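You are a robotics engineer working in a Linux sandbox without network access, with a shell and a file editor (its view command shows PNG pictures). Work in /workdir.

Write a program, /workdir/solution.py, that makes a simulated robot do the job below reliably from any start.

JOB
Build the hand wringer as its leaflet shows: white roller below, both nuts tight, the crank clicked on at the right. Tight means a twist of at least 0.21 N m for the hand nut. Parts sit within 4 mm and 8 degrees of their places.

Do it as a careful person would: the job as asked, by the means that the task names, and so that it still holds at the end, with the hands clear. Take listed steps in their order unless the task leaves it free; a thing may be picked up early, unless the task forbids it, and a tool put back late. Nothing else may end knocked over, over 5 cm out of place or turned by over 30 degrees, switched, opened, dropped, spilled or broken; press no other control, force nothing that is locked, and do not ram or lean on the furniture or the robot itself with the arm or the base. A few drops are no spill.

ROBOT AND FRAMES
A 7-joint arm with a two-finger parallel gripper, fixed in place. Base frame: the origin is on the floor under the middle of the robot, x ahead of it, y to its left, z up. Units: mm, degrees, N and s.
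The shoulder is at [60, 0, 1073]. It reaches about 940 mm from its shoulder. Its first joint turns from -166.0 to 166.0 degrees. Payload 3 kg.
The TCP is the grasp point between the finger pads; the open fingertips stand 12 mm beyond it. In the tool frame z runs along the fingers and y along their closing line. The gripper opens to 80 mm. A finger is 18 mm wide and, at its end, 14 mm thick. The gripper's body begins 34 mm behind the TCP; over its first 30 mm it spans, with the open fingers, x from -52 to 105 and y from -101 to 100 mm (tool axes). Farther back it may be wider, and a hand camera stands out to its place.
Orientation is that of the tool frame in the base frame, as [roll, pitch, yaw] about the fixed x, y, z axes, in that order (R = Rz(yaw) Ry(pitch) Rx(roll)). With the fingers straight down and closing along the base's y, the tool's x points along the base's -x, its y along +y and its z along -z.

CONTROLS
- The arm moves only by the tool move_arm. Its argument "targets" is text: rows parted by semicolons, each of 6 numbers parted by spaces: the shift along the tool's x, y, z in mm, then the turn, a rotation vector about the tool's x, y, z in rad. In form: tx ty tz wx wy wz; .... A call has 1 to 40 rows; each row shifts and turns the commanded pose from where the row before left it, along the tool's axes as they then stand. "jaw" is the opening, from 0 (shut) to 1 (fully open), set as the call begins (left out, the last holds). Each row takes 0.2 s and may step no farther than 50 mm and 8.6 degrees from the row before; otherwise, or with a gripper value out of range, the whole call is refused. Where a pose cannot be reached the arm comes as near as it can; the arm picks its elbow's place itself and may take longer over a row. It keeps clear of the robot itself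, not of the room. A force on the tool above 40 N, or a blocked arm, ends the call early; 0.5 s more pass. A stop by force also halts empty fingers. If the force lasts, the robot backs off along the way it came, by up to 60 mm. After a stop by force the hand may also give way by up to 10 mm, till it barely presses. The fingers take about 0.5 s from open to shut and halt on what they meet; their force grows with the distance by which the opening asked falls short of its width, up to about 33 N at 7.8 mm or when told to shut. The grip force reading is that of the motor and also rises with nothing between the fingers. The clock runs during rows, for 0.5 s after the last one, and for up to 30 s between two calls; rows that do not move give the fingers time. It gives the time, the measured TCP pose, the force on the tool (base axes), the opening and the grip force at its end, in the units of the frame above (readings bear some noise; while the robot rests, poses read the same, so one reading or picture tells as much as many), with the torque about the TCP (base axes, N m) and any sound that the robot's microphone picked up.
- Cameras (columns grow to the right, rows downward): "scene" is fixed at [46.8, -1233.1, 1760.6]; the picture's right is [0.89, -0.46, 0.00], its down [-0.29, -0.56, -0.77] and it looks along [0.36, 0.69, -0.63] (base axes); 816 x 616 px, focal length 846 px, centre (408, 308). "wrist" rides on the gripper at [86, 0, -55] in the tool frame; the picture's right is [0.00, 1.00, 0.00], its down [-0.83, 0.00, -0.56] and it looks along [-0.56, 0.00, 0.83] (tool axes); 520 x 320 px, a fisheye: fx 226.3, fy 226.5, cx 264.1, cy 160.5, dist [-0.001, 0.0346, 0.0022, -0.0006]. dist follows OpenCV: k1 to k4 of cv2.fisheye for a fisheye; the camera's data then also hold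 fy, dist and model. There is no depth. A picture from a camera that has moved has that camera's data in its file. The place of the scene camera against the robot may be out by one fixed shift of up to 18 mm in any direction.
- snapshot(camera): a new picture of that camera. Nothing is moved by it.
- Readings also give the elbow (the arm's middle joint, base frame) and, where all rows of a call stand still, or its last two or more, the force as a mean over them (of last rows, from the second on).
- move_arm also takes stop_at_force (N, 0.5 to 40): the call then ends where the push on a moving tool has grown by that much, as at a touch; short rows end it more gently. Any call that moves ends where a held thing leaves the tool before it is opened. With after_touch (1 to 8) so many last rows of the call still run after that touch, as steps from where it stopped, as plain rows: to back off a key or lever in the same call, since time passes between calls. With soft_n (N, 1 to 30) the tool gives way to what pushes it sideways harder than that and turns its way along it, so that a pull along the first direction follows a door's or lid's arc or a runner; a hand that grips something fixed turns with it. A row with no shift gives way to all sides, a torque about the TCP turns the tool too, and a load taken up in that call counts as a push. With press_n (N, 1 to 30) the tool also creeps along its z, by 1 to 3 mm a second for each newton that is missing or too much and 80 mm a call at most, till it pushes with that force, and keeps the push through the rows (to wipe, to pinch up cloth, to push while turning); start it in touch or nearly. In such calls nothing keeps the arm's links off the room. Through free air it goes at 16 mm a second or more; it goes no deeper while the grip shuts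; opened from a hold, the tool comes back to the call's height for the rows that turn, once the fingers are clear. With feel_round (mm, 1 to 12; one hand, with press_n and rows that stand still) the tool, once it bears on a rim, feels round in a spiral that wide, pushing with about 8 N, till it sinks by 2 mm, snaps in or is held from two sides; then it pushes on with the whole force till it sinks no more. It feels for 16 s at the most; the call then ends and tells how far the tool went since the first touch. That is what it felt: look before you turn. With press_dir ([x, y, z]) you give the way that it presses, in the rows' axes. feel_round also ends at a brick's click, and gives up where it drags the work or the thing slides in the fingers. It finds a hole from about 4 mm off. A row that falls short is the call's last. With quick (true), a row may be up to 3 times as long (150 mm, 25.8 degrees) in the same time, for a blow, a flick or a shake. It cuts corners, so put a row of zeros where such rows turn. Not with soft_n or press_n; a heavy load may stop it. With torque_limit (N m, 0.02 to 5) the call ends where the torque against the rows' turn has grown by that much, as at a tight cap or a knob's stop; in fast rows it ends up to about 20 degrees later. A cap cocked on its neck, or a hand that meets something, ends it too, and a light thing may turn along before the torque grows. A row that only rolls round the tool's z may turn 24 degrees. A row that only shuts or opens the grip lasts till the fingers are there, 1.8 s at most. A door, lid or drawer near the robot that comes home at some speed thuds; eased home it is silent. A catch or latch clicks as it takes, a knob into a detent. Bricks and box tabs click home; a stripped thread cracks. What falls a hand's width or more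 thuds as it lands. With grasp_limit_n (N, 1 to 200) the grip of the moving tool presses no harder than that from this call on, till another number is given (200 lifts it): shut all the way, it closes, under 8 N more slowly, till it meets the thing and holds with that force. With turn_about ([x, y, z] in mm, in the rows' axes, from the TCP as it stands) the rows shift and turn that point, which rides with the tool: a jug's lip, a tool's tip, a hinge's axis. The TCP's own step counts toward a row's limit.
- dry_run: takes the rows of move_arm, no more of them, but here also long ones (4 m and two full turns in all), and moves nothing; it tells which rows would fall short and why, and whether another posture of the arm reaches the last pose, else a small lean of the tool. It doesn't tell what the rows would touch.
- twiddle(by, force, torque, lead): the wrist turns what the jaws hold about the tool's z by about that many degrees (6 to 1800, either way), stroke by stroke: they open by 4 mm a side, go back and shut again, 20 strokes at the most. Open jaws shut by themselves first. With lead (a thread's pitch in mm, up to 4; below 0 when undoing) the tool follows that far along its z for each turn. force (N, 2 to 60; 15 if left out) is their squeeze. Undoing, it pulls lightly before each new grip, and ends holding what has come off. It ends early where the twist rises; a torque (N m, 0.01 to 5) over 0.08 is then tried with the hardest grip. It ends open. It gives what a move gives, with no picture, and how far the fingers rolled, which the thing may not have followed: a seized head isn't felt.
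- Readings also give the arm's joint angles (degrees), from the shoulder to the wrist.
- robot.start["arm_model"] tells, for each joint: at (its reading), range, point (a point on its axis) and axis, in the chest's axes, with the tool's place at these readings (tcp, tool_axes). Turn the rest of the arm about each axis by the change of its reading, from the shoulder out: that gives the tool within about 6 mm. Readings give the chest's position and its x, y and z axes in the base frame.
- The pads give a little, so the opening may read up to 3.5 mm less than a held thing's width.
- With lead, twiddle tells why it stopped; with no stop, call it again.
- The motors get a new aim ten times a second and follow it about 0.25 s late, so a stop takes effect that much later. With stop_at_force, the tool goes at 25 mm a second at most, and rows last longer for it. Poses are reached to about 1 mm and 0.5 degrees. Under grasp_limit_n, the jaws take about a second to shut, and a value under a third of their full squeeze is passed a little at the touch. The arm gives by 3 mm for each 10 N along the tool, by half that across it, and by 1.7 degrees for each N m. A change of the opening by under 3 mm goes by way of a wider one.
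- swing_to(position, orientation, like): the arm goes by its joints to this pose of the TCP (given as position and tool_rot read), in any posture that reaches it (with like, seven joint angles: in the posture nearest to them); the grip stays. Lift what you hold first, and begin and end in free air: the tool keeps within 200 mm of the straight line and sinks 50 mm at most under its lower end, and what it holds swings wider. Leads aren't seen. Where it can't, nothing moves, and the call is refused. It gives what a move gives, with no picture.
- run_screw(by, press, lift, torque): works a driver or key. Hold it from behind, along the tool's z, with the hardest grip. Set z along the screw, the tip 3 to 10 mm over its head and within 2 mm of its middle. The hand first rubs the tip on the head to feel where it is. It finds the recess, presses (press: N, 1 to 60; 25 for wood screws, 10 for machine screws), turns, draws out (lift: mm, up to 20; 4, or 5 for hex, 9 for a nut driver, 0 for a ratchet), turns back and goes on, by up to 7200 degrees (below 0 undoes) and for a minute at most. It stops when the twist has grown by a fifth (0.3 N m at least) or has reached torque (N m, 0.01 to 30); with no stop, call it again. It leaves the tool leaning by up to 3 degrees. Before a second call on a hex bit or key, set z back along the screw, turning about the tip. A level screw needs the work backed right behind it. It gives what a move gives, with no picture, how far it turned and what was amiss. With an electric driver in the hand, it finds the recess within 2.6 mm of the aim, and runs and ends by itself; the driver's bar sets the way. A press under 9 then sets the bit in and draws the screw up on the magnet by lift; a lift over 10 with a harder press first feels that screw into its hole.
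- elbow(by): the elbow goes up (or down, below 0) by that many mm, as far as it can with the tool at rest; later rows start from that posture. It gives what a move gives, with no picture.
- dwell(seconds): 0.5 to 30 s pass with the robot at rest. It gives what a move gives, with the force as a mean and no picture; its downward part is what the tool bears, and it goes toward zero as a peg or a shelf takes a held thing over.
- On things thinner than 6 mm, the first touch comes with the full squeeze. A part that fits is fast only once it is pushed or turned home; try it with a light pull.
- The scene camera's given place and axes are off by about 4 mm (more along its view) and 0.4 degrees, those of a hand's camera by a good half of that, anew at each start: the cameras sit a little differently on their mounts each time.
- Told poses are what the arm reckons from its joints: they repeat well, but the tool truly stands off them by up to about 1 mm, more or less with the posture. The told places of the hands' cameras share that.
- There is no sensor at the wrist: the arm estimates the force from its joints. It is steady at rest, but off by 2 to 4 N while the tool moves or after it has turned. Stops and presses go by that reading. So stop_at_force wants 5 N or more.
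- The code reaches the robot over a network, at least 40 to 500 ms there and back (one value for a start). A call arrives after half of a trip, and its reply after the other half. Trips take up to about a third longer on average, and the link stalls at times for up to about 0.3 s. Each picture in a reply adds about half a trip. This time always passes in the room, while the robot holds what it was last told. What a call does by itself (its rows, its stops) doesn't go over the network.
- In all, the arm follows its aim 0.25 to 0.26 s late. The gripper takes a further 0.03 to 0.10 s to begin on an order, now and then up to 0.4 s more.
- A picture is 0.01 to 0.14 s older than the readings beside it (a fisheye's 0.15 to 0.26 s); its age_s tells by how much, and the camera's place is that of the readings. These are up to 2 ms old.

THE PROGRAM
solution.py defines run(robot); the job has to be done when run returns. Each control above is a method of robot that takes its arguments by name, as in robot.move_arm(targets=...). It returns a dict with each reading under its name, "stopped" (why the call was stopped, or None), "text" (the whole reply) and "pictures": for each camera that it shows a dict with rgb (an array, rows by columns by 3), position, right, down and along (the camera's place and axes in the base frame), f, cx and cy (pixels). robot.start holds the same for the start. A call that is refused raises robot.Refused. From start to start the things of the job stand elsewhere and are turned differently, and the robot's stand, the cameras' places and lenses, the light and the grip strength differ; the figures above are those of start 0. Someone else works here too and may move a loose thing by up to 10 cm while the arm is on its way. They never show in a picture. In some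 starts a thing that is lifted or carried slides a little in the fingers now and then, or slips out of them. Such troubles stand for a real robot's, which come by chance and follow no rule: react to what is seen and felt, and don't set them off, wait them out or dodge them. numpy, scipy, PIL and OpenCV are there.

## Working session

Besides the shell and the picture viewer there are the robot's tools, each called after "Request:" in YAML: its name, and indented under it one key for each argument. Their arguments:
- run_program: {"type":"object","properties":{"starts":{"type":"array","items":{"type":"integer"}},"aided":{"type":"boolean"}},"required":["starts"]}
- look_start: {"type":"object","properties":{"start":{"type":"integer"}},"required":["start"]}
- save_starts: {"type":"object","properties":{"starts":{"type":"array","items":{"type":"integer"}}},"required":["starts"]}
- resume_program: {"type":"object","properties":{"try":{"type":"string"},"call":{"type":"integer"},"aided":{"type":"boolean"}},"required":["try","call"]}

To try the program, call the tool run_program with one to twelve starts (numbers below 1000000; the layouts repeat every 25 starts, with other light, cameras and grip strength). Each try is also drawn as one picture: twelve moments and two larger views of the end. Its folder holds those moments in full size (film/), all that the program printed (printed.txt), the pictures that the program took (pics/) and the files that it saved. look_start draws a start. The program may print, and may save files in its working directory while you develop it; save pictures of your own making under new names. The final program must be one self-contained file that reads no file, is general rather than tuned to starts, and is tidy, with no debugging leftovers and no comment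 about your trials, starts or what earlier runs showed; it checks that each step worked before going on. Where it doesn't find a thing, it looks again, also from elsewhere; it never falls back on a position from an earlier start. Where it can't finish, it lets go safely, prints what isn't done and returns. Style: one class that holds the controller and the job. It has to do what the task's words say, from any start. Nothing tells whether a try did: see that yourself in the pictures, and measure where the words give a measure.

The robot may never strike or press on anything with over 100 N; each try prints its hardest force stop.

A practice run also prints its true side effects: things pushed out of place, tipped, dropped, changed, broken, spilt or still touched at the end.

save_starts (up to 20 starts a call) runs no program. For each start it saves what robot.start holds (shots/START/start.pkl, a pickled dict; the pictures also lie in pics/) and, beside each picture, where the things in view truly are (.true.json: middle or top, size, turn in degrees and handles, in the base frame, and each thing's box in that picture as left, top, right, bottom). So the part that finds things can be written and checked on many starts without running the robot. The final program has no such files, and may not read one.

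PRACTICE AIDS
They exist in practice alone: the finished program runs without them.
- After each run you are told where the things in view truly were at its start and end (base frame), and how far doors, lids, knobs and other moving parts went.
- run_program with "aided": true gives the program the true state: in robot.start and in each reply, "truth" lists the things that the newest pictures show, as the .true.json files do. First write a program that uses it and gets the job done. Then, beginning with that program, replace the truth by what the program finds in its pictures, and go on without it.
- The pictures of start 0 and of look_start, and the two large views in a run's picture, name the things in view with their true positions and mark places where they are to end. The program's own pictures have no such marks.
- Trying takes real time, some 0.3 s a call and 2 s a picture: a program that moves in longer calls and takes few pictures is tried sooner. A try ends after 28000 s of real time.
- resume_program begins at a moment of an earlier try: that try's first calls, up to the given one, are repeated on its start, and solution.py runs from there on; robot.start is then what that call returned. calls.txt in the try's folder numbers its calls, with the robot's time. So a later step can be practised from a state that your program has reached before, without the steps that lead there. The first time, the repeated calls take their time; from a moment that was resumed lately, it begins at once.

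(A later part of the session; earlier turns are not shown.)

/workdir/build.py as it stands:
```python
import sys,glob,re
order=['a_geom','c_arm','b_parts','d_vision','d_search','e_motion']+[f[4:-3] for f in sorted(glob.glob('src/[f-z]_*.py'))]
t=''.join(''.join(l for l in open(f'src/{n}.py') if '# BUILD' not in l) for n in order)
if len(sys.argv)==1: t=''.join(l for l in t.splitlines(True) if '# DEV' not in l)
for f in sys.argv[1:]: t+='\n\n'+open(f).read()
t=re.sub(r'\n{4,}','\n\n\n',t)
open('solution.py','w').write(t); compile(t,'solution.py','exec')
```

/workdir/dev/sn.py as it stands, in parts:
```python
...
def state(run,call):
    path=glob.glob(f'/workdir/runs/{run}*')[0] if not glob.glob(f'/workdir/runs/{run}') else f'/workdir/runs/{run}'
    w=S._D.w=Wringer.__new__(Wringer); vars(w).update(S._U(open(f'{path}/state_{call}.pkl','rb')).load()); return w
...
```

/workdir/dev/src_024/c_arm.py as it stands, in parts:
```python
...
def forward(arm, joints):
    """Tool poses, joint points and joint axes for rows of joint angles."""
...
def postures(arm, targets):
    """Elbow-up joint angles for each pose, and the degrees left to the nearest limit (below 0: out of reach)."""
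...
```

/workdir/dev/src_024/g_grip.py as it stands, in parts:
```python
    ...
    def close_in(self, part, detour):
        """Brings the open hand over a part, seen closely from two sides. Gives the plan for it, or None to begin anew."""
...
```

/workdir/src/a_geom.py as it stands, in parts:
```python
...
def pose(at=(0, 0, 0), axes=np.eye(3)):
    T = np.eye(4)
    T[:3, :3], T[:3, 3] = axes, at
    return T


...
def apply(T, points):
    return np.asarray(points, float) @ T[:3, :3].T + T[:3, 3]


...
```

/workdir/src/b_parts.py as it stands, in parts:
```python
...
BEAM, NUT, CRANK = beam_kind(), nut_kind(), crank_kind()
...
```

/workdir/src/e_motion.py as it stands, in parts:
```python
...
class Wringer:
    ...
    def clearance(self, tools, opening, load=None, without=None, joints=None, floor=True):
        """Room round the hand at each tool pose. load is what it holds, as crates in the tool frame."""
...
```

```bash
cd /workdir && sed -n 318,336p runs/022_start109/calls.txt | cut -c1-260; cat runs/022_start109/printed.txt; ls runs/022_start109; cat dev/tl.py
```

```text
318 540.6 s move_arm
319 542.1 s move_arm
320 548.3 s move_arm
321 549.9 s move_arm
322 551.0 s move_arm
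323 552.0 s move_arm
324 552.5 s snapshot
325 557.2 s swing_to
326 561.1 s swing_to
327 563.5 s swing_to
328 565.2 s move_arm
329 566.5 s move_arm
330 568.5 s swing_to
331 568.9 s snapshot
332 577.2 s swing_to
333 577.6 s snapshot
334 582.2 s swing_to
335 582.6 s snapshot
336 588.4 s swing_to
Trying again: the drain pan slipped out of the fingers.
Trying again: the pressure pad slipped out of the fingers.
Trying again: the arm did not get there (the force on the tool passed its limit at 40 N (the readings are from after the stop); the commanded pose is now the measured one).
Trying again: the crank is not seen in its place.
The wringer is built.
calls.txt
film
film.png
pics
printed.txt
solution.py
import sys,glob,json,numpy as np
sys.path.insert(0,'/workdir/dev'); import cam as C
run=sys.argv[1]; o,R=C.workframe(int(run.split('start')[1])%25)
T=[l.split()[:2] for l in open(f'/workdir/runs/{run}/calls.txt') if 'snapshot' in l]
P=sorted(glob.glob(f'/workdir/runs/{run}/pics/*wrist.json'),key=lambda p:int(p.split('/')[-1].split('_')[0]))[1:]
for (c,t),p in zip(T,P):
    if float(sys.argv[2])<float(t)<float(sys.argv[3]):
        j=json.load(open(p)); print('c'+c,t,p.split('/')[-1][:-11],((np.array(j['position'])-o)@R).round(),(np.array(j['along'])@R).round(1))
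```

```bash
cd /workdir && cat > solution.py <<'E'
import pickle
def run(robot):
    s=robot.start
    print(s['text'][:900])
    a=robot.snapshot(camera='scene'); b=robot.snapshot(camera='wrist')
    pickle.dump((s,a,b),open('probe.pkl','wb'))
E
cp solution.py dev/probe.py
```

```text
(no output)
```

Request:
resume_program:
  try: "022_start109"
  call: 327
  aided: true

```text
start 109: the program ran to its end; ended at 564 s after 2 calls; force stops 1, the hardest at 40 N; side effects: wr beam is still touched; picture: runs/025_start109/film.png
truly, at the start (base frame, mm): drain pan middle [763.0, -28.0, 752.0], turned -135.0 degrees; bearing block middle [651.0, 83.0, 762.0], turned 128.0 degrees; bearing block middle [590.0, 31.0, 762.0], turned 142.0 degrees; bearing block middle [750.0, 58.0, 762.0], turned -152.0 degrees; bearing block middle [619.0, 200.0, 762.0], turned -104.0 degrees; pressure pad middle [831.0, 120.0, 750.0], turned 152.0 degrees; buffer middle [454.0, 91.0, 740.0], turned -142.0 degrees; pressure pad middle [869.0, -25.0, 748.0], turned 173.0 degrees; buffer middle [746.0, 166.0, 752.0], turned -161.0 degrees; drive roller middle [432.0, -139.0, 765.0], turned -45.0 degrees; top roller middle [388.0, -77.0, 765.0], turned -45.0 degrees; top beam middle [224.0, -439.0, 749.0], turned -47.0 degrees; hand nut middle [403.0, -349.0, 750.0], turned -155.0 degrees; hand nut middle [358.0, -465.0, 750.0], turned -50.0 degrees; crank middle [276.0, -302.0, 771.0], turned -164.0 degrees; wringer frame middle [533.0, -222.0, 835.0], turned -135.0 degrees
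truly, at the end (base frame, mm): drain pan middle [534.0, -222.0, 766.0], turned -135.0 degrees; bearing block middle [444.0, -310.0, 807.0], turned 45.0 degrees; bearing block middle [621.0, -134.0, 807.0], turned -135.0 degrees; bearing block middle [622.0, -133.0, 848.0], turned -135.0 degrees; bearing block middle [444.0, -310.0, 848.0], turned -135.0 degrees; pressure pad middle [445.0, -311.0, 881.0], turned -135.0 degrees; pressure pad middle [622.0, -133.0, 882.0], turned -135.0 degrees; buffer middle [622.0, -133.0, 891.0], turned -29.0 degrees; drive roller middle [523.0, -231.0, 820.0], turned -45.0 degrees; top roller middle [534.0, -220.0, 861.0], turned -45.0 degrees; top beam middle [532.0, -222.0, 908.0], turned 45.0 degrees; hand nut middle [403.0, -349.0, 750.0], turned -155.0 degrees; hand nut middle [358.0, -465.0, 750.0], turned -50.0 degrees; crank middle [276.0, -302.0, 771.0], turned -164.0 degrees; wringer frame middle [533.0, -222.0, 835.0], turned -135.0 degrees; wringer board middle [473.0, -162.0, 747.0], turned -135.0 degrees
time_s: 563.5
position: [451.1, -290.0, 904.1]
tool_rot: [148.2, -13.5, 71.8]
contact_force: [-2.7, 2.4, 3.9]
ft_torque: [-0.16, -0.1, -0.26]
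width: 80.1
grip_force: 1.3
joint angles: [-41.0, 3.6, 5.7, 145.6, 82.7, 20.0, -0.5]
elbow: [141.9, -60.0, 1383.2]
chest position: [0.0, -0.0, 1073.0]
chest axes: [[1.0, 0.0, -0.0001], [0.0, 1.0, 0.0001], [0.0001, -0.0001, 1.0]]
stops so far: 1, the hardest at 40 N
stopped: the force on the tool passed its limit at 40 N (the readings are from after the stop); the commanded pose is now the measured one
```

Request:
resume_program:
  try: "022_start109"
  call: 326

```text
start 109: the program ran to its end; ended at 561 s after 2 calls; force stops 0; side effects: none; picture: runs/026_start109/film.png
truly, at the start (base frame, mm): drain pan middle [763.0, -28.0, 752.0], turned -135.0 degrees; bearing block middle [651.0, 83.0, 762.0], turned 128.0 degrees; bearing block middle [590.0, 31.0, 762.0], turned 142.0 degrees; bearing block middle [750.0, 58.0, 762.0], turned -152.0 degrees; bearing block middle [619.0, 200.0, 762.0], turned -104.0 degrees; pressure pad middle [831.0, 120.0, 750.0], turned 152.0 degrees; buffer middle [454.0, 91.0, 740.0], turned -142.0 degrees; pressure pad middle [869.0, -25.0, 748.0], turned 173.0 degrees; buffer middle [746.0, 166.0, 752.0], turned -161.0 degrees; drive roller middle [432.0, -139.0, 765.0], turned -45.0 degrees; top roller middle [388.0, -77.0, 765.0], turned -45.0 degrees; top beam middle [224.0, -439.0, 749.0], turned -47.0 degrees; hand nut middle [403.0, -349.0, 750.0], turned -155.0 degrees; hand nut middle [358.0, -465.0, 750.0], turned -50.0 degrees; crank middle [276.0, -302.0, 771.0], turned -164.0 degrees; wringer frame middle [533.0, -222.0, 835.0], turned -135.0 degrees
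truly, at the end (base frame, mm): drain pan middle [534.0, -222.0, 766.0], turned -135.0 degrees; bearing block middle [444.0, -310.0, 807.0], turned 45.0 degrees; bearing block middle [621.0, -134.0, 807.0], turned -135.0 degrees; bearing block middle [622.0, -133.0, 848.0], turned -135.0 degrees; bearing block middle [444.0, -310.0, 848.0], turned -135.0 degrees; pressure pad middle [445.0, -311.0, 881.0], turned -135.0 degrees; pressure pad middle [622.0, -133.0, 882.0], turned -135.0 degrees; buffer middle [623.0, -132.0, 891.0], turned -28.0 degrees; drive roller middle [523.0, -231.0, 820.0], turned -45.0 degrees; top roller middle [534.0, -220.0, 861.0], turned -45.0 degrees; top beam middle [533.0, -222.0, 908.0], turned 45.0 degrees; hand nut middle [403.0, -349.0, 750.0], turned -155.0 degrees; hand nut middle [358.0, -465.0, 750.0], turned -50.0 degrees; crank middle [276.0, -302.0, 771.0], turned -164.0 degrees; wringer frame middle [533.0, -222.0, 835.0], turned -135.0 degrees; wringer leaflet middle [634.0, -430.0, 863.0], turned -130.0 degrees
time_s: 561.1
position: [358.5, -342.2, 1142.9]
tool_rot: [155.4, -10.8, 49.9]
contact_force: [-4.0, 6.0, 2.5]
ft_torque: [-0.41, -0.19, -0.18]
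width: 79.7
grip_force: 0.1
joint angles: [-62.6, -30.4, 8.8, 144.5, 27.8, 46.7, 62.5]
elbow: [29.9, 85.0, 1387.2]
chest position: [-0.2, 0.1, 1073.0]
chest axes: [[1.0, 0.0, 0.0001], [0.0, 1.0, 0.0], [-0.0001, 0.0, 1.0]]
```

Request:
resume_program:
  try: "022_start109"
  call: 325

```text
start 109: the program ran to its end; ended at 558 s after 2 calls; force stops 0; side effects: none; picture: runs/027_start109/film.png
truly, at the start (base frame, mm): drain pan middle [763.0, -28.0, 752.0], turned -135.0 degrees; bearing block middle [651.0, 83.0, 762.0], turned 128.0 degrees; bearing block middle [590.0, 31.0, 762.0], turned 142.0 degrees; bearing block middle [750.0, 58.0, 762.0], turned -152.0 degrees; bearing block middle [619.0, 200.0, 762.0], turned -104.0 degrees; pressure pad middle [831.0, 120.0, 750.0], turned 152.0 degrees; buffer middle [454.0, 91.0, 740.0], turned -142.0 degrees; pressure pad middle [869.0, -25.0, 748.0], turned 173.0 degrees; buffer middle [746.0, 166.0, 752.0], turned -161.0 degrees; drive roller middle [432.0, -139.0, 765.0], turned -45.0 degrees; top roller middle [388.0, -77.0, 765.0], turned -45.0 degrees; top beam middle [224.0, -439.0, 749.0], turned -47.0 degrees; hand nut middle [403.0, -349.0, 750.0], turned -155.0 degrees; hand nut middle [358.0, -465.0, 750.0], turned -50.0 degrees; crank middle [276.0, -302.0, 771.0], turned -164.0 degrees; wringer frame middle [533.0, -222.0, 835.0], turned -135.0 degrees
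truly, at the end (base frame, mm): drain pan middle [534.0, -222.0, 766.0], turned -135.0 degrees; bearing block middle [444.0, -310.0, 807.0], turned 45.0 degrees; bearing block middle [621.0, -134.0, 807.0], turned -135.0 degrees; bearing block middle [622.0, -133.0, 848.0], turned -135.0 degrees; bearing block middle [444.0, -310.0, 848.0], turned -135.0 degrees; pressure pad middle [445.0, -311.0, 881.0], turned -135.0 degrees; pressure pad middle [622.0, -133.0, 882.0], turned -135.0 degrees; buffer middle [623.0, -132.0, 891.0], turned -28.0 degrees; drive roller middle [523.0, -231.0, 820.0], turned -45.0 degrees; top roller middle [534.0, -220.0, 861.0], turned -45.0 degrees; top beam middle [533.0, -222.0, 908.0], turned 45.0 degrees; hand nut middle [403.0, -349.0, 750.0], turned -155.0 degrees; hand nut middle [358.0, -465.0, 750.0], turned -50.0 degrees; crank middle [276.0, -302.0, 771.0], turned -164.0 degrees; wringer frame middle [533.0, -222.0, 835.0], turned -135.0 degrees; wringer leaflet middle [634.0, -430.0, 863.0], turned -130.0 degrees
time_s: 557.2
position: [532.0, -224.2, 1142.8]
tool_rot: [179.9, 0.5, -135.3]
contact_force: [0.1, -0.8, -2.8]
ft_torque: [0.1, -0.11, 0.01]
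width: 79.7
grip_force: 0.1
joint angles: [-23.9, -6.8, -1.6, 115.8, 0.4, 71.0, -70.3]
elbow: [98.9, -20.0, 1397.2]
chest position: [-0.1, 0.1, 1073.0]
chest axes: [[1.0, 0.0, 0.0], [0.0, 1.0, 0.0], [0.0, 0.0, 1.0]]
```

```bash
cd /workdir && python dev/tl.py 022_start109 530 640; ls runs/025_start109/pics
```

```text
c312 533.6 353 [ 370. -152.  114.] [ 0.   0.6 -0.8]
c317 539.4 358 [ 86.  -2. 269.] [-0.6 -0.  -0.8]
c324 552.5 366 [ 88.   0. 285.] [-0.6  0.  -0.8]
c331 568.9 373 [   3. -197.  410.] [ 0.   0.6 -0.8]
c333 577.6 375 [-209.  -50.  325.] [ 0.5  0.3 -0.8]
c335 582.6 378 [211. -47. 326.] [-0.5  0.3 -0.8]
c339 595.4 382 [135. -67. 148.] [ 0.4  0.4 -0.8]
c345 602.5 388 [205.   1. 146.] [-0.3 -0.  -1. ]
c350 608.7 393 [204.   4. 145.] [-0.3 -0.1 -1. ]
c354 614.9 398 [179.  -5. 158.] [-0.3 -0.1 -1. ]
c357 619.4 401 [399.   9. 157.] [ 0.   0.3 -1. ]
c364 629.7 408 [381.  24. 168.] [ 0.1 -0.2 -1. ]
c366 631.9 410 [373.  37. 162.] [ 0.2 -0.3 -0.9]
c369 639.6 413 [481.  19. 113.] [-0.5 -0.2 -0.8]
371_scene.json
371_scene.png
372_wrist.json
372_wrist.png
```

```bash
cd /workdir && export OMP_NUM_THREADS=1 OPENBLAS_NUM_THREADS=1; python build.py dev/harness.py; grep -n "MARK" runs/024_start109/log.txt | grep -v lined | tail -5; awk '/MARK left hand nut/{f=1} f' runs/024_start109/log.txt | head -24 | cut -c1-200; cat src/c_arm.py
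```

```text
489:== MARK top beam call 316 cpu 117
523:== MARK left hand nut call 339 cpu 127
685:== MARK right hand nut call 470 cpu 137
808:== MARK crank call 567 cpu 141
865:== MARK end call 612 cpu 148
== MARK left hand nut call 339 cpu 127
   c340 t605 swing  [1.51 0.15 400.8] F [-0.35 -1.34 -0.40] w 79.70  
   c341 t609 swing  [205.9 -36.5 401.2] F [-0.78 -7.43 4.19] w 79.70  
   c342 t612 swing  [206.9 -36.3 84.5] F [0.28 -4.39 3.80] w 79.70  
   c344 t613 move_ jaw=0.62 [206.9 -36.3 84.4] F [0.43 -4.39 3.50] w 49.60 {'mean force': [-3.42, 2.87, 3.6]} 
   c345 t615 swing  [206.2 -36.9 130.8] F [0.36 -6.15 3.39] w 49.60  
   c346 t617 swing  [216.1 5.87 130.4] F [2.83 -6.37 4.29] w 49.60  
   c347 t618 swing  [215.8 5.38 55.1] F [2.76 -7.29 3.69] w 49.60  
   c348 t619 move_  [216.1 5.46 45.8] F [4.03 -8.42 2.59] w 49.60  
 #99 kept hand nut [182.5 -1.60 0.06 0.00 0.02 11.1] score 0.28 pics [83, 84]
   last view 0.20 truth off [-1.62 1.28 -0.45]
plan 42.06 grip [-0.00 0.00 16.0 -180.0 -50.0 -180.0] skew [0.00 0.00 0.00] open 50 direct False change 0.81 0.04
   c350 t622 move_ stop_at_force=10 [182.8 -1.67 15.7] F [-0.50 1.77 0.70] w 49.60  
   c351 t624 move_ jaw=0.00 [182.8 -1.60 15.8] F [-0.57 1.56 -0.10] w 32.10 g 29.80 {'mean force': [1.51, -0.76, 0.01]} 
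   c352 t625 move_  [190.0 -0.36 57.7] F [-0.35 2.90 -1.60] w 32.10  
 #100 held hand nut [190.8 -0.36 42.6 -0.03 -0.55 10.9] score 0.26 pics [85]
   slide [0.79 0.01 -0.58 0.01 -0.63 -0.00] [0.26 0.28 0.24 0.23] truth off [0.44 1.10 2.09]
   c354 t626 move_  [204.8 2.95 69.9] F [-0.57 0.00 -0.50] w 32.10  
   c355 t629 swing  [397.8 -1.97 55.6] F [-2.83 2.83 -0.50] w 32.10  
 #101 held hand nut [397.3 -2.15 41.9 0.17 -0.65 -89.8] score 0.32 pics [86]
   slide [1.06 0.02 -0.50 0.00 -0.63 0.00] [0.32 0.25 0.33 0.27] truth off [-0.59 -0.06 2.79]
   c357 t631 move_  [397.6 -2.31 44.3] F [-0.71 2.12 -1.00] w 32.10  
   c358 t633 move_ stop_at_force=7 [398.0 -2.00 15.7] F [-1.56 -0.71 2.20] w 32.10 {'stopped': "stopped in row 8: the force on the tool changed by as much as was asked; the commanded pose now lies on 
   c359 t635 move_ jaw=0.53 [398.0 -2.00 15.7] F [-1.27 -0.28 1.60] w 42.20 {'mean force': [0.7, 1.2, 1.51]} 
from a_geom import *  # BUILD


# ---------------------------------------------------------------- kinematics

def read_arm(start):
    model = start["arm_model"]
    chest = pose(start["chest position"], np.transpose(start["chest axes"]))
    tool = chest @ pose(model["tcp"], np.transpose(model["tool_axes"]))
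    axes = unit(np.array(model["axis"]) @ chest[:3, :3].T)
    cross = np.array([np.cross(np.eye(3), a) for a in axes])
    low, high = np.transpose(model["range"])
    return Record(at=np.array(model["at"]), points=apply(chest, model["point"]), axes=axes, cross=cross,
                  tool=rigid(tool), low=np.maximum(low, [-999, -999, -999, 30, -999, -999, -999]), high=high)


def forward(arm, joints):
    """Tool poses, joint points and joint axes for rows of joint angles."""
    a = np.radians(np.atleast_2d(joints) - arm.at)
    R, p = np.tile(np.eye(3), (len(a), 1, 1)), np.zeros((len(a), 3))
    points, axes = np.empty((2, len(a), 7, 3))
    for i, K in enumerate(arm.cross):
        points[:, i], axes[:, i] = R @ arm.points[i] + p, R @ arm.axes[i]
        R = R @ (np.eye(3) + np.sin(a[:, i, None, None]) * K + (1 - np.cos(a[:, i, None, None])) * (K @ K))
        p = points[:, i] - R @ arm.points[i]
    T = np.tile(np.eye(4), (len(a), 1, 1))
    T[:, :3, :3], T[:, :3, 3] = R, p
    return T @ arm.tool, points, axes


def solve(arm, targets, seeds, rounds=12, free=(1, 1, 1, 1, 1, 1, 1), spare=0.0, wrap=False):
    """Damped least squares from the seeds. Gives the joint angles and how far each pose is missed."""
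    targets = np.reshape(targets, (-1, 4, 4))
    q = np.array(np.broadcast_to(seeds, (len(targets), 7)), float)
    lever = 200.0
    for k in range(rounds + 1):
        T, points, axes = forward(arm, q)
        spin = Rotation.from_matrix(targets[:, :3, :3] @ T[:, :3, :3].transpose(0, 2, 1)).as_rotvec()
        error = np.c_[targets[:, :3, 3] - T[:, :3, 3], lever * spin]
        miss = np.linalg.norm(error, axis=1)
        if k == rounds or miss.max() < 0.05:
            break
        J = np.concatenate([np.cross(axes, T[:, None, :3, 3] - points), lever * axes], 2) * np.reshape(free, (7, 1))
        error *= np.minimum(1, 120 / (miss + 1e-9))[:, None]
        damping = (20 + 15 * np.minimum(miss, 120))[:, None, None] * np.eye(6)
        q += np.degrees(J @ np.linalg.solve(J.transpose(0, 2, 1) @ J + damping, error[..., None]))[..., 0]
        count = 6 if wrap else 7
        q[:, :count] = np.clip(q, arm.low + spare, arm.high - spare)[:, :count]
    if wrap:
        middle = (arm.low[6] + arm.high[6]) / 2
        q[:, 6] = (q[:, 6] - middle + 180) % 360 - 180 + middle
    return q, miss


def postures(arm, targets):
    """Elbow-up joint angles for each pose, and the degrees left to the nearest limit (below 0: out of reach)."""
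    targets = np.reshape(targets, (-1, 4, 4))
    wrist = targets[:, :3, 3] - 207 * targets[:, :3, 2] - arm.points[1]
    seeds = np.tile([0.0, 20, 0, 110, 0, 50, 0], (len(targets), 1))
    seeds[:, 0] = heading(wrist.T)
    q, miss = solve(arm, targets, seeds, 30, free=(1, 1, 0, 1, 1, 1, 1), wrap=True)
    return q, np.where(miss < 0.5, leeway(arm, q), -miss)


def slant(tools):
    """What it costs that the fingers do not point straight down."""
    return np.where(tools[..., 2, 2] < -0.3, 0.4 * np.degrees(np.arccos(np.clip(-tools[..., 2, 2], -1, 1))), np.inf)


def leeway(arm, q):
    return np.minimum(q - arm.low, arm.high - q).min(-1)


# ---------------------------------------------------------------- clearance

def crate(x0, x1, y0, y1, z0, z1):
    """A box as 3 x 5 numbers: its axes, its middle and its half sizes."""
    low, high = np.array([x0, y0, z0], float), np.array([x1, y1, z1], float)
    return np.c_[np.eye(3), (low + high) / 2, np.abs(high - low) / 2]


def moved(T, crates):
    """Crates carried along by one pose or by each of several."""
    T, crates = np.asarray(T)[..., None, :, :], np.asarray(crates)
    out = T[..., :3, :3] @ crates
    out[..., 3] += T[..., :3, 3]
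    out[..., 4] = crates[..., 4]
    return out


def round_crates(radius, low, high, at=(0, 0)):
    """Three crates that make up a six-sided bar along z."""
    bar = [crate(-radius * 0.577, radius * 0.577, -radius, radius, low, high)]
    return [moved(shift(*at) @ turn(EZ, a), bar)[0] for a in (0, 60, 120)]


def separation(movers, fixed, most=30.0):
    """For each set of moving crates, the least distance to the fixed ones (by separating axes)."""
    result = np.full(len(movers), float(most))
    local = np.einsum("nkmi,mij->nkmj", movers[:, :, None, :, 3] - fixed[:, :, 3], fixed[:, :, :3])
    apart = np.linalg.norm(np.maximum(np.abs(local) - fixed[:, :, 4], 0), axis=-1)
    n, k, m = np.nonzero(apart < np.linalg.norm(movers[..., 4], axis=-1)[..., None] + most)
    a, b = movers[n, k], fixed[m]
    for by_edges in (False, True):
        A, B = a[:, :, :3].transpose(0, 2, 1), b[:, :, :3].transpose(0, 2, 1)
        axes = np.cross(A[:, :, None], B[:, None]).reshape(-1, 9, 3) if by_edges else np.concatenate([A, B], 1)
        axes = unit(axes + 1e-9)
        spans = np.abs(axes @ a[:, :, :3]) @ a[:, :, 4:] + np.abs(axes @ b[:, :, :3]) @ b[:, :, 4:]
        widest = (np.abs(axes @ (a - b)[:, :, 3:4]) - spans)[..., 0].max(1)
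        best = np.maximum(widest, best) if by_edges else widest
        close = best < most
        a, b, n, best = a[close], b[close], n[close], best[close]
    np.minimum.at(result, n, best)
    return result


def hand_crates(opening):
    half = opening / 2
    fingers = [crate(-wide, wide, side * (half + inner), side * (half + outer), low, high) for side in (1, -1)
               for wide, inner, outer, low, high in ((9, 0, 14.5, 0, 12), (9.5, 0, 18, -8, 0),
                                                     (10.5, 3, 23, -20, -8), (11, 3, 27, -36, -20))]
    return np.array(fingers + [
        crate(-21, 21, -101, 101, -50, -34), crate(-27, 27, -102, 102, -70, -50), crate(-32, 32, -104, 104, -100, -70),
        crate(-53, -28, -22, 22, -89, -44), crate(74, 111, -14, 14, -84, -46), crate(30, 80, -6, 6, -95, -62),
        crate(-46, 46, -92, 100, -155, -100), crate(-48, 48, -48, 48, -290, -155)])


def forearm_crates(points, axes):
    """The forearm and the wrist housing, from the joints' points and axes."""
    T = np.tile(np.eye(4), (len(points), 1, 1))
    T[:, :3] = np.stack([np.cross(axes[:, 5], axes[:, 4]), axes[:, 5], axes[:, 4], points[:, 5]], -1)
    return moved(T, [crate(-58, 58, -130, 80, -330, 57)])
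```

```bash
cd /workdir && export OMP_NUM_THREADS=1 OPENBLAS_NUM_THREADS=1; cat > dev/q.py <<'E'
from sn import *
w=state('024_start109',339); w.width=80
F=inv(w.frame)
a=np.array([-62.6, -30.4, 8.8, 144.5, 27.8, 46.7, 62.5]); b=np.array([-41.0, 3.6, 5.7, 145.6, 82.7, 20.0, -0.5])
def rep(path):
    T=forward(w.arm,path)[0]; c=w.clearance(T,80,joints=path)
    for q,t,x in zip(path,T,c): print(q.round(0),apply(F,t[:3,3]).round(),round(x,1))
print('actual'); rep(a+np.outer(np.arange(0,1.5,.1),b-a))
part=min([p for p in w.loose if p.kind is NUT],key=lambda p:np.linalg.norm(p.pose[:3,3]-w.frame[:3,3]))
class Done(Exception): pass
def swing(T,j):
    print('swing'); rep(np.linspace(w.joints,j,9)); w.joints=j; w.aim=w.tool=T
def look(): raise Done
w.swing=swing; w.look=look; w.move=lambda *a,**k: print('move',[apply(F,T[:3,3]) for T in a])
try: w.close_in(part,45)
except Done: pass
print(w.arm.low,w.arm.high)
E
python dev/q.py; grep -h POSTURE runs/02[134]_*/log.txt | wc -l;  grep -h "swing" runs/02[134]_*/log.txt | wc -l; grep -h POSTURE runs/02[4]_*/log.txt | head -30
```

```text
actual
[-63. -30.   9. 144.  28.  47.  62.] [208. -37. 401.] 30.0
[-60. -27.   8. 145.  33.  44.  56.] [193. -24. 383.] 30.0
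[-58. -24.   8. 145.  39.  41.  50.] [178. -13. 364.] 30.0
[-56. -20.   8. 145.  44.  39.  44.] [165.  -4. 343.] 30.0
[-54. -17.   8. 145.  50.  36.  37.] [153.   4. 322.] 30.0
[-52. -13.   7. 145.  55.  33.  31.] [142.   9. 298.] 30.0
[-50. -10.   7. 145.  61.  31.  25.] [132.  11. 273.] 17.8
[-47.  -7.   7. 145.  66.  28.  18.] [124.  11. 247.] 19.7
[-45.  -3.   6. 145.  72.  25.  12.] [116.   7. 219.] 5.5
[-43.   0.   6. 145.  77.  23.   6.] [110.   1. 191.] -4.1
[-41.   4.   6. 146.  83.  20.  -0.] [105.  -9. 162.] -1.0
[-39.   7.   5. 146.  88.  17.  -7.] [102. -22. 133.] -14.5
[-37.  10.   5. 146.  94.  15. -13.] [100. -39. 104.] -30.8
[-35.  14.   5. 146.  99.  12. -19.] [ 99. -59.  77.] -27.0
[-32.  17.   4. 146. 105.   9. -26.] [100. -82.  51.] -22.9
swing
[-26.   3.   1. 131.  -0.  46. -70.] [  2.   0. 231.] 30.0
[-26.   1.   1. 129.  -0.  50. -70.] [  0.   4. 252.] 30.0
[-26.   0.   1. 127.  -0.  53. -70.] [ -0.   6. 272.] 30.0
[-26.  -1.   1. 125.  -0.  56. -70.] [ -1.   8. 293.] 30.0
[-26.  -2.   1. 123.  -0.  59. -70.] [ -1.   8. 314.] 30.0
[-26.  -3.   1. 122.  -0.  62. -70.] [ -1.   8. 336.] 30.0
[-26.  -5.   1. 120.  -0.  65. -70.] [ -0.   6. 357.] 30.0
[-26.  -6.   1. 118.  -0.  68. -70.] [  0.   4. 379.] 30.0
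[-26.  -7.   1. 116.  -0.  71. -70.] [  2.   0. 401.] 30.0
swing
[-26.  -7.   1. 116.  -0.  71. -70.] [  2.   0. 401.] 30.0
[-26. -12.  -1. 121.  -5.  67. -67.] [ 35.  -3. 406.] 30.0
[-26. -16.  -3. 126. -10.  63. -63.] [ 66.  -8. 410.] 30.0
[-26. -20.  -5. 131. -15.  60. -59.] [ 93. -16. 413.] 30.0
[-26. -25.  -7. 136. -20.  56. -55.] [118. -25. 415.] 30.0
[-26. -29.  -9. 141. -25.  52. -52.] [138. -36. 414.] 30.0
[-26. -34. -11. 146. -30.  48. -48.] [154. -48. 412.] 30.0
[-26. -38. -12. 150. -35.  44. -44.] [165. -61. 407.] 30.0
[-26. -42. -14. 155. -40.  40. -40.] [172. -74. 401.] 30.0
swing
[-26. -42. -14. 155. -40.  40. -40.] [172. -74. 401.] 30.0
[-29. -37. -13. 155. -51.  37. -29.] [180. -55. 382.] 30.0
[-32. -31. -11. 154. -62.  34. -17.] [183. -39. 358.] 30.0
[-34. -25.  -9. 154. -73.  30.  -6.] [183. -27. 328.] 30.0
[-37. -19.  -7. 153. -84.  27.   6.] [181. -21. 292.] 30.0
[-40. -13.  -5. 152. -96.  23.  17.] [178. -22. 251.] 30.0
[ -43.   -8.   -4.  152. -107.   20.   29.] [175. -31. 207.] 24.9
[ -46.   -2.   -2.  151. -118.   16.   40.] [173. -48. 162.] 30.0
[ -49.    4.    0.  151. -129.   13.   52.] [172. -74. 117.] 18.1
[-164.  -99. -164.   30. -164.  -33. -209.] [164.  99. 164. 174. 164. 179. 119.]
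70
4065
   POSTURE from [25.2 -15.2 1.80 149.4 -3.00 55.5 -195.4] wanted [-1.67 1.96 0.72 130.3 2.63 48.0 -115.1] got [7.80 2.00 -8.70 130.2 3.10 48.1 -115.5]
   POSTURE from [-34.7 6.20 3.70 123.9 11.8 71.5 23.4] wanted [10.4 2.07 -0.11 129.1 10.6 71.1 19.9] got [0.70 1.80 9.70 129.4 10.4 70.7 20.2]
   POSTURE from [-30.1 6.20 -0.80 123.8 12.3 71.5 22.9] wanted [10.4 2.08 -0.11 129.1 10.6 71.1 19.9] got [-8.00 2.20 18.3 129.2 10.0 70.8 20.4]
   POSTURE from [-32.6 6.20 1.70 123.8 11.9 71.4 23.2] wanted [10.4 2.12 -0.11 129.0 10.6 71.1 19.9] got [1.30 1.90 9.10 129.3 10.4 70.7 20.3]
   POSTURE from [-34.1 6.10 3.30 123.9 11.7 71.3 23.6] wanted [10.4 2.11 -0.11 129.0 10.6 71.1 19.8] got [1.80 2.20 8.50 129.0 10.4 71.2 20.1]
   POSTURE from [60.9 17.4 2.00 113.6 -12.1 70.9 -21.1] wanted [102.3 3.02 0.00 133.9 -14.1 64.3 -24.1] got [93.9 3.00 8.50 134.0 -14.7 64.3 -23.9]
   POSTURE from [109.4 6.30 7.80 139.2 -5.30 52.8 -102.5] wanted [110.4 -5.37 7.29 137.8 -2.60 65.5 -105.1] got [124.6 -5.40 -6.70 137.8 -3.90 65.8 -104.1]
   POSTURE from [83.5 5.80 6.70 129.7 6.20 67.6 11.9] wanted [95.6 -0.14 0.00 141.4 36.8 42.5 67.2] got [84.5 -0.10 11.0 141.4 37.1 42.5 67.2]
   POSTURE from [83.1 6.00 7.20 129.5 5.70 67.8 12.4] wanted [95.6 -0.06 0.00 141.3 36.8 42.5 67.2] got [84.1 0.00 11.6 141.4 36.8 42.2 67.5]
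   POSTURE from [85.6 6.00 4.50 129.5 6.10 67.9 11.7] wanted [95.5 -0.06 0.00 141.3 36.8 42.5 67.2] got [86.5 0.00 9.00 141.3 36.9 42.7 67.2]
   POSTURE from [85.0 6.10 5.10 129.4 6.00 68.2 11.8] wanted [95.5 -0.05 0.00 141.3 36.8 42.5 67.2] got [86.0 -0.10 9.60 141.4 37.1 42.2 67.1]
   POSTURE from [83.5 6.00 6.70 129.6 6.00 67.6 11.8] wanted [95.5 -0.07 0.00 141.3 36.8 42.5 67.2] got [84.5 0.00 11.0 141.3 37.0 42.4 67.1]
   POSTURE from [-10.0 9.20 -3.80 119.0 0.90 51.9 105.6] wanted [-50.9 3.10 0.00 128.1 25.9 60.5 53.9] got [-40.3 3.10 -10.7 128.1 26.6 60.7 53.5]
   POSTURE from [-51.3 5.20 1.20 130.5 7.90 67.5 13.0] wanted [-22.5 -1.82 0.00 139.8 9.92 64.7 16.5] got [-35.9 -1.90 13.5 139.8 10.4 64.8 16.3]
   POSTURE from [-23.4 5.00 1.00 127.1 -11.0 52.8 -56.8] wanted [2.28 -0.45 4.94 137.1 -15.8 37.0 -115.7] got [-8.70 -0.50 16.0 137.0 -15.7 37.1 -115.6]
   POSTURE from [12.3 7.00 -0.40 118.6 0.50 54.4 43.6] wanted [-13.3 1.13 -0.20 126.0 0.24 52.8 -65.2] got [-4.20 1.20 -9.20 125.9 0.10 52.9 -64.8]
   POSTURE from [4.30 21.5 1.80 104.2 -0.70 54.2 -100.7] wanted [-39.0 -1.27 -0.00 135.9 0.03 45.4 -174.0] got [-25.8 -1.30 -13.2 135.9 -0.20 45.4 -173.4]
   POSTURE from [-25.8 -1.30 -13.2 135.9 -0.20 45.4 -173.4] wanted [-39.0 -0.59 -0.00 136.2 0.03 44.4 -174.0] got [-25.8 -0.60 -13.2 136.2 0.00 44.5 -174.0]
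   POSTURE from [-17.0 2.50 -22.3 132.2 1.20 45.5 100.2] wanted [-39.2 1.77 0.00 132.1 0.00 46.2 -49.2] got [-20.0 1.90 -19.2 132.0 0.80 46.3 -49.7]
   POSTURE from [21.5 6.20 2.10 129.1 -9.40 67.4 -16.2] wanted [68.2 0.64 0.00 136.3 -9.55 65.8 -16.2] got [56.6 0.60 11.5 136.2 -9.50 66.0 -16.2]
   POSTURE from [26.7 9.70 1.30 122.4 -13.8 45.8 -98.0] wanted [62.1 4.31 -0.46 126.6 3.95 60.7 14.3] got [53.7 4.30 8.00 126.7 3.20 60.5 14.9]
   POSTURE from [31.2 3.80 7.00 130.2 -0.70 46.3 99.3] wanted [38.0 3.27 -0.00 130.1 -0.00 46.6 -42.0] got [25.9 3.40 12.3 130.0 -1.20 46.8 -40.9]
```

```bash
cd /workdir && grep -n "def route" -A45 dev/final_022.py | cut -c1-150 | sed -n 14,46p
```

```text
971-            room = self.clearance(along, self.width, self.load(), joints=path)
972-            away = np.linalg.norm(along[:, None, :3, 3] - tools[:, :3, 3], axis=2)
973-            spare = (room - np.minimum(25, (room[[0, -1]] - 3 + 0.06 * away).min(1))).min()
974-            if best is None or spare > best[0] + 0.5:
975-                best = spare, stops[1:], room.min() - min(room[0], room[-1], 7)
976-            if spare >= 0:
977-                return stops[1:]
978-        if best[2] < -1:
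979-            raise Barred("there is no clear way for the arm")
980-        return best[1]
981-
982-    def travel(self, target, goal=None):
983-        """Goes to a pose: straight out of and into tight places, and by the joints through the free air between."""
984-        if goal is None:
985-            (goal,), (room,) = postures(self.arm, target)
986-            if room < 0:
987-                raise Trouble("a pose is out of reach")
988-        out = self.way_out(self.aim, self.joints)[0]
989-        if gap(out, self.aim)[0] > 1 and self.move(out, speed=120):
990-            raise Upset(f"the arm met something ({self.reply['stopped']})")
991-        gate, goal = self.way_out(target, goal)
992-        stops = self.route(goal)
993-        for stop in stops:
994-            start = self.joints
995-            legs = int(np.abs((stop - start) * [1, 1, 1, 1, .5, .5, .2]).max() / 50) + 1
996-            for k in range(1, legs + 1):
997-                joints = start + (stop - start) * k / legs
998-                self.swing(gate if stop is stops[-1] and k == legs else forward(self.arm, joints)[0][0], joints)
999-        if gap(gate, target)[0] > 1 and self.move(target, speed=100):
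1000-            raise Upset(f"the arm met something ({self.reply['stopped']})")
1001-
1002-    def swing(self, target, joints):
1003-        angles = Rotation.from_matrix(target[:3, :3]).as_euler("xyz", degrees=True)
```

```bash
cd /workdir && export OMP_NUM_THREADS=1 OPENBLAS_NUM_THREADS=1; cat > dev/q.py <<'E'
from sn import *
w=state('024_start109',339); w.width=80
F=inv(w.frame)
a=np.array([-62.6, -30.4, 8.8, 144.5, 27.8, 46.7, 62.5]); b=np.array([-41.0, 3.6, 5.7, 145.6, 82.7, 20.0, -0.5])
def rep(path):
    T=forward(w.arm,path)[0]; c=w.clearance(T,80,joints=path)
    for q,t,x in zip(path,T,c): print(q.round(0),apply(F,t[:3,3]).round(),round(x,1))
T=forward(w.arm,a)[0][0]
for z in (84,94,104):
    T[2,3]=742+z; q,room=postures(w.arm,T); print(z,room); rep(np.linspace(a,q[0],11))
E
python dev/q.py
```

```text
84 [30.23]
[-63. -30.   9. 144.  28.  47.  62.] [208. -37. 401.] 30.0
[-61. -26.   8. 144.  35.  43.  55.] [199. -20. 380.] 30.0
[-59. -21.   7. 144.  43.  40.  48.] [193.  -4. 356.] 30.0
[-57. -17.   6. 144.  50.  36.  41.] [189.   8. 330.] 30.0
[-55. -13.   5. 144.  58.  33.  33.] [188.  17. 300.] 30.0
[-53.  -8.   4. 144.  65.  29.  26.] [188.  22. 268.] 23.3
[-51.  -4.   4. 144.  72.  26.  19.] [190.  21. 233.] 22.9
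[-49.   1.   3. 144.  80.  22.  11.] [194.  16. 196.] 28.7
[-47.   5.   2. 144.  87.  18.   4.] [198.   4. 158.] 30.0
[-45.  10.   1. 144.  95.  15.  -3.] [203. -13. 120.] 11.1
[-43.  14.   0. 144. 102.  11. -11.] [208. -37.  84.] 17.5
94 [29.11]
[-63. -30.   9. 144.  28.  47.  62.] [208. -37. 401.] 30.0
[-61. -26.   8. 145.  35.  43.  56.] [199. -21. 380.] 30.0
[-59. -22.   7. 145.  42.  40.  49.] [193.  -6. 357.] 30.0
[-57. -18.   6. 145.  49.  36.  42.] [189.   6. 331.] 30.0
[-55. -13.   5. 145.  56.  32.  35.] [188.  14. 303.] 30.0
[-53.  -9.   4. 145.  63.  29.  28.] [188.  18. 271.] 24.0
[-51.  -5.   4. 145.  70.  25.  21.] [190.  18. 238.] 18.7
[-49.  -0.   3. 145.  77.  22.  14.] [193.  13. 202.] 24.5
[-47.   4.   2. 145.  85.  18.   7.] [197.   2. 166.] 28.5
[-45.   8.   1. 145.  92.  15.  -0.] [202. -15. 129.] 19.3
[-43.  12.   0. 145.  99.  11.  -7.] [208. -37.  94.] 20.8
104 [27.99]
[-63. -30.   9. 144.  28.  47.  62.] [208. -37. 401.] 30.0
[-61. -26.   8. 145.  35.  43.  56.] [199. -21. 380.] 30.0
[-59. -22.   7. 145.  41.  40.  49.] [193.  -8. 358.] 30.0
[-57. -18.   6. 145.  48.  36.  43.] [190.   3. 333.] 30.0
[-55. -14.   5. 145.  55.  32.  36.] [188.  11. 305.] 30.0
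[-53. -10.   4. 145.  61.  29.  30.] [188.  15. 274.] 25.0
[-51.  -6.   4. 145.  68.  25.  23.] [190.  15. 242.] 14.2
[-49.  -2.   3. 146.  75.  22.  16.] [193.  10. 208.] 19.9
[-47.   2.   2. 146.  82.  18.  10.] [197.  -0. 173.] 24.1
[-45.   6.   1. 146.  88.  15.   3.] [202. -16. 138.] 26.5
[-43.  10.   0. 146.  95.  11.  -3.] [208. -37. 104.] 20.8
```

```bash
cd /workdir && cat > solution.py <<'E'
def run(robot):
    s=robot.start
    p=list(s['position']); p[2]=742+84.5
    r=robot.swing_to(position=p,orientation=list(s['tool_rot']),like=[-43,14,0,144,102,11,-11])
    print(r['text'][:900])
E
```

```text
(no output)
```

Request:
resume_program:
  try: "022_start109"
  call: 326

```text
start 109: the program ran to its end; ended at 564 s after 1 calls; force stops 0; side effects: none; picture: runs/028_start109/film.png
truly, at the start (base frame, mm): drain pan middle [763.0, -28.0, 752.0], turned -135.0 degrees; bearing block middle [651.0, 83.0, 762.0], turned 128.0 degrees; bearing block middle [590.0, 31.0, 762.0], turned 142.0 degrees; bearing block middle [750.0, 58.0, 762.0], turned -152.0 degrees; bearing block middle [619.0, 200.0, 762.0], turned -104.0 degrees; pressure pad middle [831.0, 120.0, 750.0], turned 152.0 degrees; buffer middle [454.0, 91.0, 740.0], turned -142.0 degrees; pressure pad middle [869.0, -25.0, 748.0], turned 173.0 degrees; buffer middle [746.0, 166.0, 752.0], turned -161.0 degrees; drive roller middle [432.0, -139.0, 765.0], turned -45.0 degrees; top roller middle [388.0, -77.0, 765.0], turned -45.0 degrees; top beam middle [224.0, -439.0, 749.0], turned -47.0 degrees; hand nut middle [403.0, -349.0, 750.0], turned -155.0 degrees; hand nut middle [358.0, -465.0, 750.0], turned -50.0 degrees; crank middle [276.0, -302.0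, 771.0], turned -164.0 degrees; wringer frame middle [533.0, -222.0, 835.0], turned -135.0 degrees
truly, at the end (base frame, mm): drain pan middle [534.0, -222.0, 766.0], turned -135.0 degrees; bearing block middle [444.0, -310.0, 807.0], turned 45.0 degrees; bearing block middle [621.0, -134.0, 807.0], turned -135.0 degrees; bearing block middle [622.0, -133.0, 848.0], turned -135.0 degrees; bearing block middle [444.0, -310.0, 848.0], turned -135.0 degrees; pressure pad middle [445.0, -311.0, 881.0], turned -135.0 degrees; buffer middle [444.0, -311.0, 890.0], turned -110.0 degrees; pressure pad middle [622.0, -133.0, 882.0], turned -135.0 degrees; buffer middle [623.0, -132.0, 891.0], turned -28.0 degrees; drive roller middle [523.0, -231.0, 820.0], turned -45.0 degrees; top roller middle [534.0, -220.0, 861.0], turned -45.0 degrees; top beam middle [533.0, -222.0, 908.0], turned 45.0 degrees; hand nut middle [403.0, -349.0, 750.0], turned -155.0 degrees; hand nut middle [358.0, -465.0, 750.0], turned -50.0 degrees; crank middle [276.0, -302.0, 771.0], turned -164.0 degrees; wringer frame middle [533.0, -222.0, 835.0], turned -135.0 degrees
time_s: 563.8
position: [358.4, -342.1, 826.1]
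tool_rot: [155.3, -10.9, 49.8]
contact_force: [-3.8, 3.5, 3.7]
ft_torque: [-0.1, -0.05, -0.16]
width: 79.7
grip_force: 0.1
joint angles: [-42.7, 14.2, -0.7, 143.8, 102.5, 11.6, -11.0]
elbow: [175.0, -106.8, 1358.8]
chest position: [-0.1, 0.1, 1073.0]
chest axes: [[1.0, 0.0, 0.0], [0.0, 1.0, 0.0], [0.0, 0.0, 1.0]]
```

```bash
cd /workdir && cat > solution.py <<'E'
import numpy as np
def run(robot):
    s=robot.start; t=s['time_s']
    for z in (80,82,83,84,85,86,88,94,104,114,124,134,70,60):
        p=list(s['position']); p[2]=742+z
        try:
            r=robot.swing_to(position=p,orientation=list(s['tool_rot']),like=[-43,14,0,144,102,11,-11])
            print(z,round(r['time_s']-t,1),r['position'],r['joint angles'],r['stopped'])
            if r['stopped']: return
            t=r['time_s']
            r=robot.swing_to(position=s['position'],orientation=list(s['tool_rot']),like=s['joint angles'])
            print('   back',round(r['time_s']-t,1),r['joint angles'],r['stopped']); t=r['time_s']
        except robot.Refused as e: print(z,e)
E
```

```text
(no output)
```

Request:
resume_program:
  try: "022_start109"
  call: 326

```text
start 109: the program ran to its end; ended at 629 s after 28 calls; force stops 0; side effects: none; picture: runs/029_start109/film.png
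truly, at the start (base frame, mm): drain pan middle [763.0, -28.0, 752.0], turned -135.0 degrees; bearing block middle [651.0, 83.0, 762.0], turned 128.0 degrees; bearing block middle [590.0, 31.0, 762.0], turned 142.0 degrees; bearing block middle [750.0, 58.0, 762.0], turned -152.0 degrees; bearing block middle [619.0, 200.0, 762.0], turned -104.0 degrees; pressure pad middle [831.0, 120.0, 750.0], turned 152.0 degrees; buffer middle [454.0, 91.0, 740.0], turned -142.0 degrees; pressure pad middle [869.0, -25.0, 748.0], turned 173.0 degrees; buffer middle [746.0, 166.0, 752.0], turned -161.0 degrees; drive roller middle [432.0, -139.0, 765.0], turned -45.0 degrees; top roller middle [388.0, -77.0, 765.0], turned -45.0 degrees; top beam middle [224.0, -439.0, 749.0], turned -47.0 degrees; hand nut middle [403.0, -349.0, 750.0], turned -155.0 degrees; hand nut middle [358.0, -465.0, 750.0], turned -50.0 degrees; crank middle [276.0, -302.0, 771.0], turned -164.0 degrees; wringer frame middle [533.0, -222.0, 835.0], turned -135.0 degrees
truly, at the end (base frame, mm): drain pan middle [567.0, -187.0, 766.0], turned -131.0 degrees; bearing block middle [485.0, -281.0, 807.0], turned 49.0 degrees; bearing block middle [649.0, -92.0, 807.0], turned -131.0 degrees; bearing block middle [649.0, -92.0, 848.0], turned -131.0 degrees; bearing block middle [485.0, -281.0, 848.0], turned -131.0 degrees; pressure pad middle [649.0, -92.0, 882.0], turned -131.0 degrees; buffer middle [650.0, -91.0, 890.0], turned -25.0 degrees; drive roller middle [559.0, -195.0, 820.0], turned -41.0 degrees; top roller middle [568.0, -185.0, 861.0], turned -41.0 degrees; top beam middle [556.0, -179.0, 908.0], turned 44.0 degrees; hand nut middle [405.0, -347.0, 750.0], turned -155.0 degrees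; hand nut middle [360.0, -462.0, 750.0], turned -50.0 degrees; crank middle [278.0, -300.0, 771.0], turned -164.0 degrees; wringer leaflet middle [634.0, -430.0, 863.0], turned -130.0 degrees
80 2.8 [358.1, -342.0, 821.8] [-43.0, 15.0, -0.4, 143.3, 103.8, 11.6, -12.4] None
   back 2.7 [-61.3, -30.3, 7.7, 144.6, 27.1, 46.4, 63.3] None
82 2.6 [358.5, -342.2, 823.7] [-41.7, 14.7, -1.6, 143.5, 103.3, 11.8, -11.7] None
   back 2.7 [-61.2, -30.3, 7.6, 144.6, 27.0, 46.5, 63.0] None
83 2.5 [358.5, -342.5, 824.9] [-41.4, 14.5, -1.9, 143.7, 102.2, 11.9, -10.8] None
   back 3.0 [-61.1, -30.3, 7.4, 144.7, 27.1, 46.2, 62.8] None
84 2.7 [358.4, -342.1, 826.1] [-42.2, 14.2, -1.1, 143.8, 102.3, 11.8, -11.0] None
   back 3.0 [-61.3, -30.4, 7.8, 144.8, 27.1, 46.1, 63.0] None
85 2.5 [358.5, -342.7, 827.2] [-42.2, 14.1, -1.2, 143.8, 102.2, 11.8, -10.7] None
   back 2.8 [-61.5, -30.4, 7.9, 144.7, 27.2, 46.1, 63.0] None
86 3.0 [358.3, -342.3, 828.1] [-44.8, 13.9, 1.4, 144.0, 101.2, 11.3, -10.0] None
   back 2.5 [-62.4, -30.4, 8.5, 144.5, 28.1, 46.6, 62.1] None
88 2.7 [357.9, -341.8, 830.2] [-42.2, 13.4, -1.0, 144.2, 101.8, 11.5, -10.1] None
88 it found no way there; nothing moved
94 0.9 [358.7, -342.8, 835.6] [-42.3, 12.5, -0.9, 144.7, 99.4, 11.4, -7.7] None
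   back 2.6 [-62.1, -30.3, 8.3, 144.3, 27.6, 46.9, 62.7] None
104 2.4 [358.0, -342.0, 845.7] [-46.8, 10.6, 3.7, 145.9, 95.5, 10.5, -4.2] None
   back 2.4 [-63.8, -30.4, 9.9, 144.3, 28.5, 47.1, 62.0] None
114 2.3 [358.1, -342.5, 855.5] [-36.8, 8.8, -6.3, 147.0, 92.5, 11.9, -0.5] None
   back 2.3 [-61.7, -30.3, 8.0, 144.5, 27.2, 46.7, 62.6] None
124 2.2 [358.2, -342.4, 865.8] [-31.9, 6.9, -11.2, 148.2, 87.9, 12.3, 4.6] None
   back 2.2 [-61.2, -30.2, 7.5, 144.4, 27.0, 46.6, 62.9] None
134 2.1 [358.4, -342.2, 876.2] [-26.2, 5.0, -16.9, 149.2, 84.3, 12.4, 8.3] None
   back 2.2 [-60.3, -30.3, 6.8, 144.6, 26.6, 46.3, 63.3] None
70 2.7 [358.2, -342.7, 811.9] [-40.4, 16.9, -3.2, 142.3, 106.5, 12.4, -15.0] None
   back 2.7 [-61.4, -30.2, 7.9, 144.5, 26.9, 46.4, 63.3] None
60 2.7 [358.1, -342.0, 801.7] [-39.2, 18.7, -4.7, 141.5, 109.4, 13.6, -18.0] None
   back 3.0 [-62.1, -30.2, 8.3, 144.5, 27.9, 46.5, 62.3] None
```

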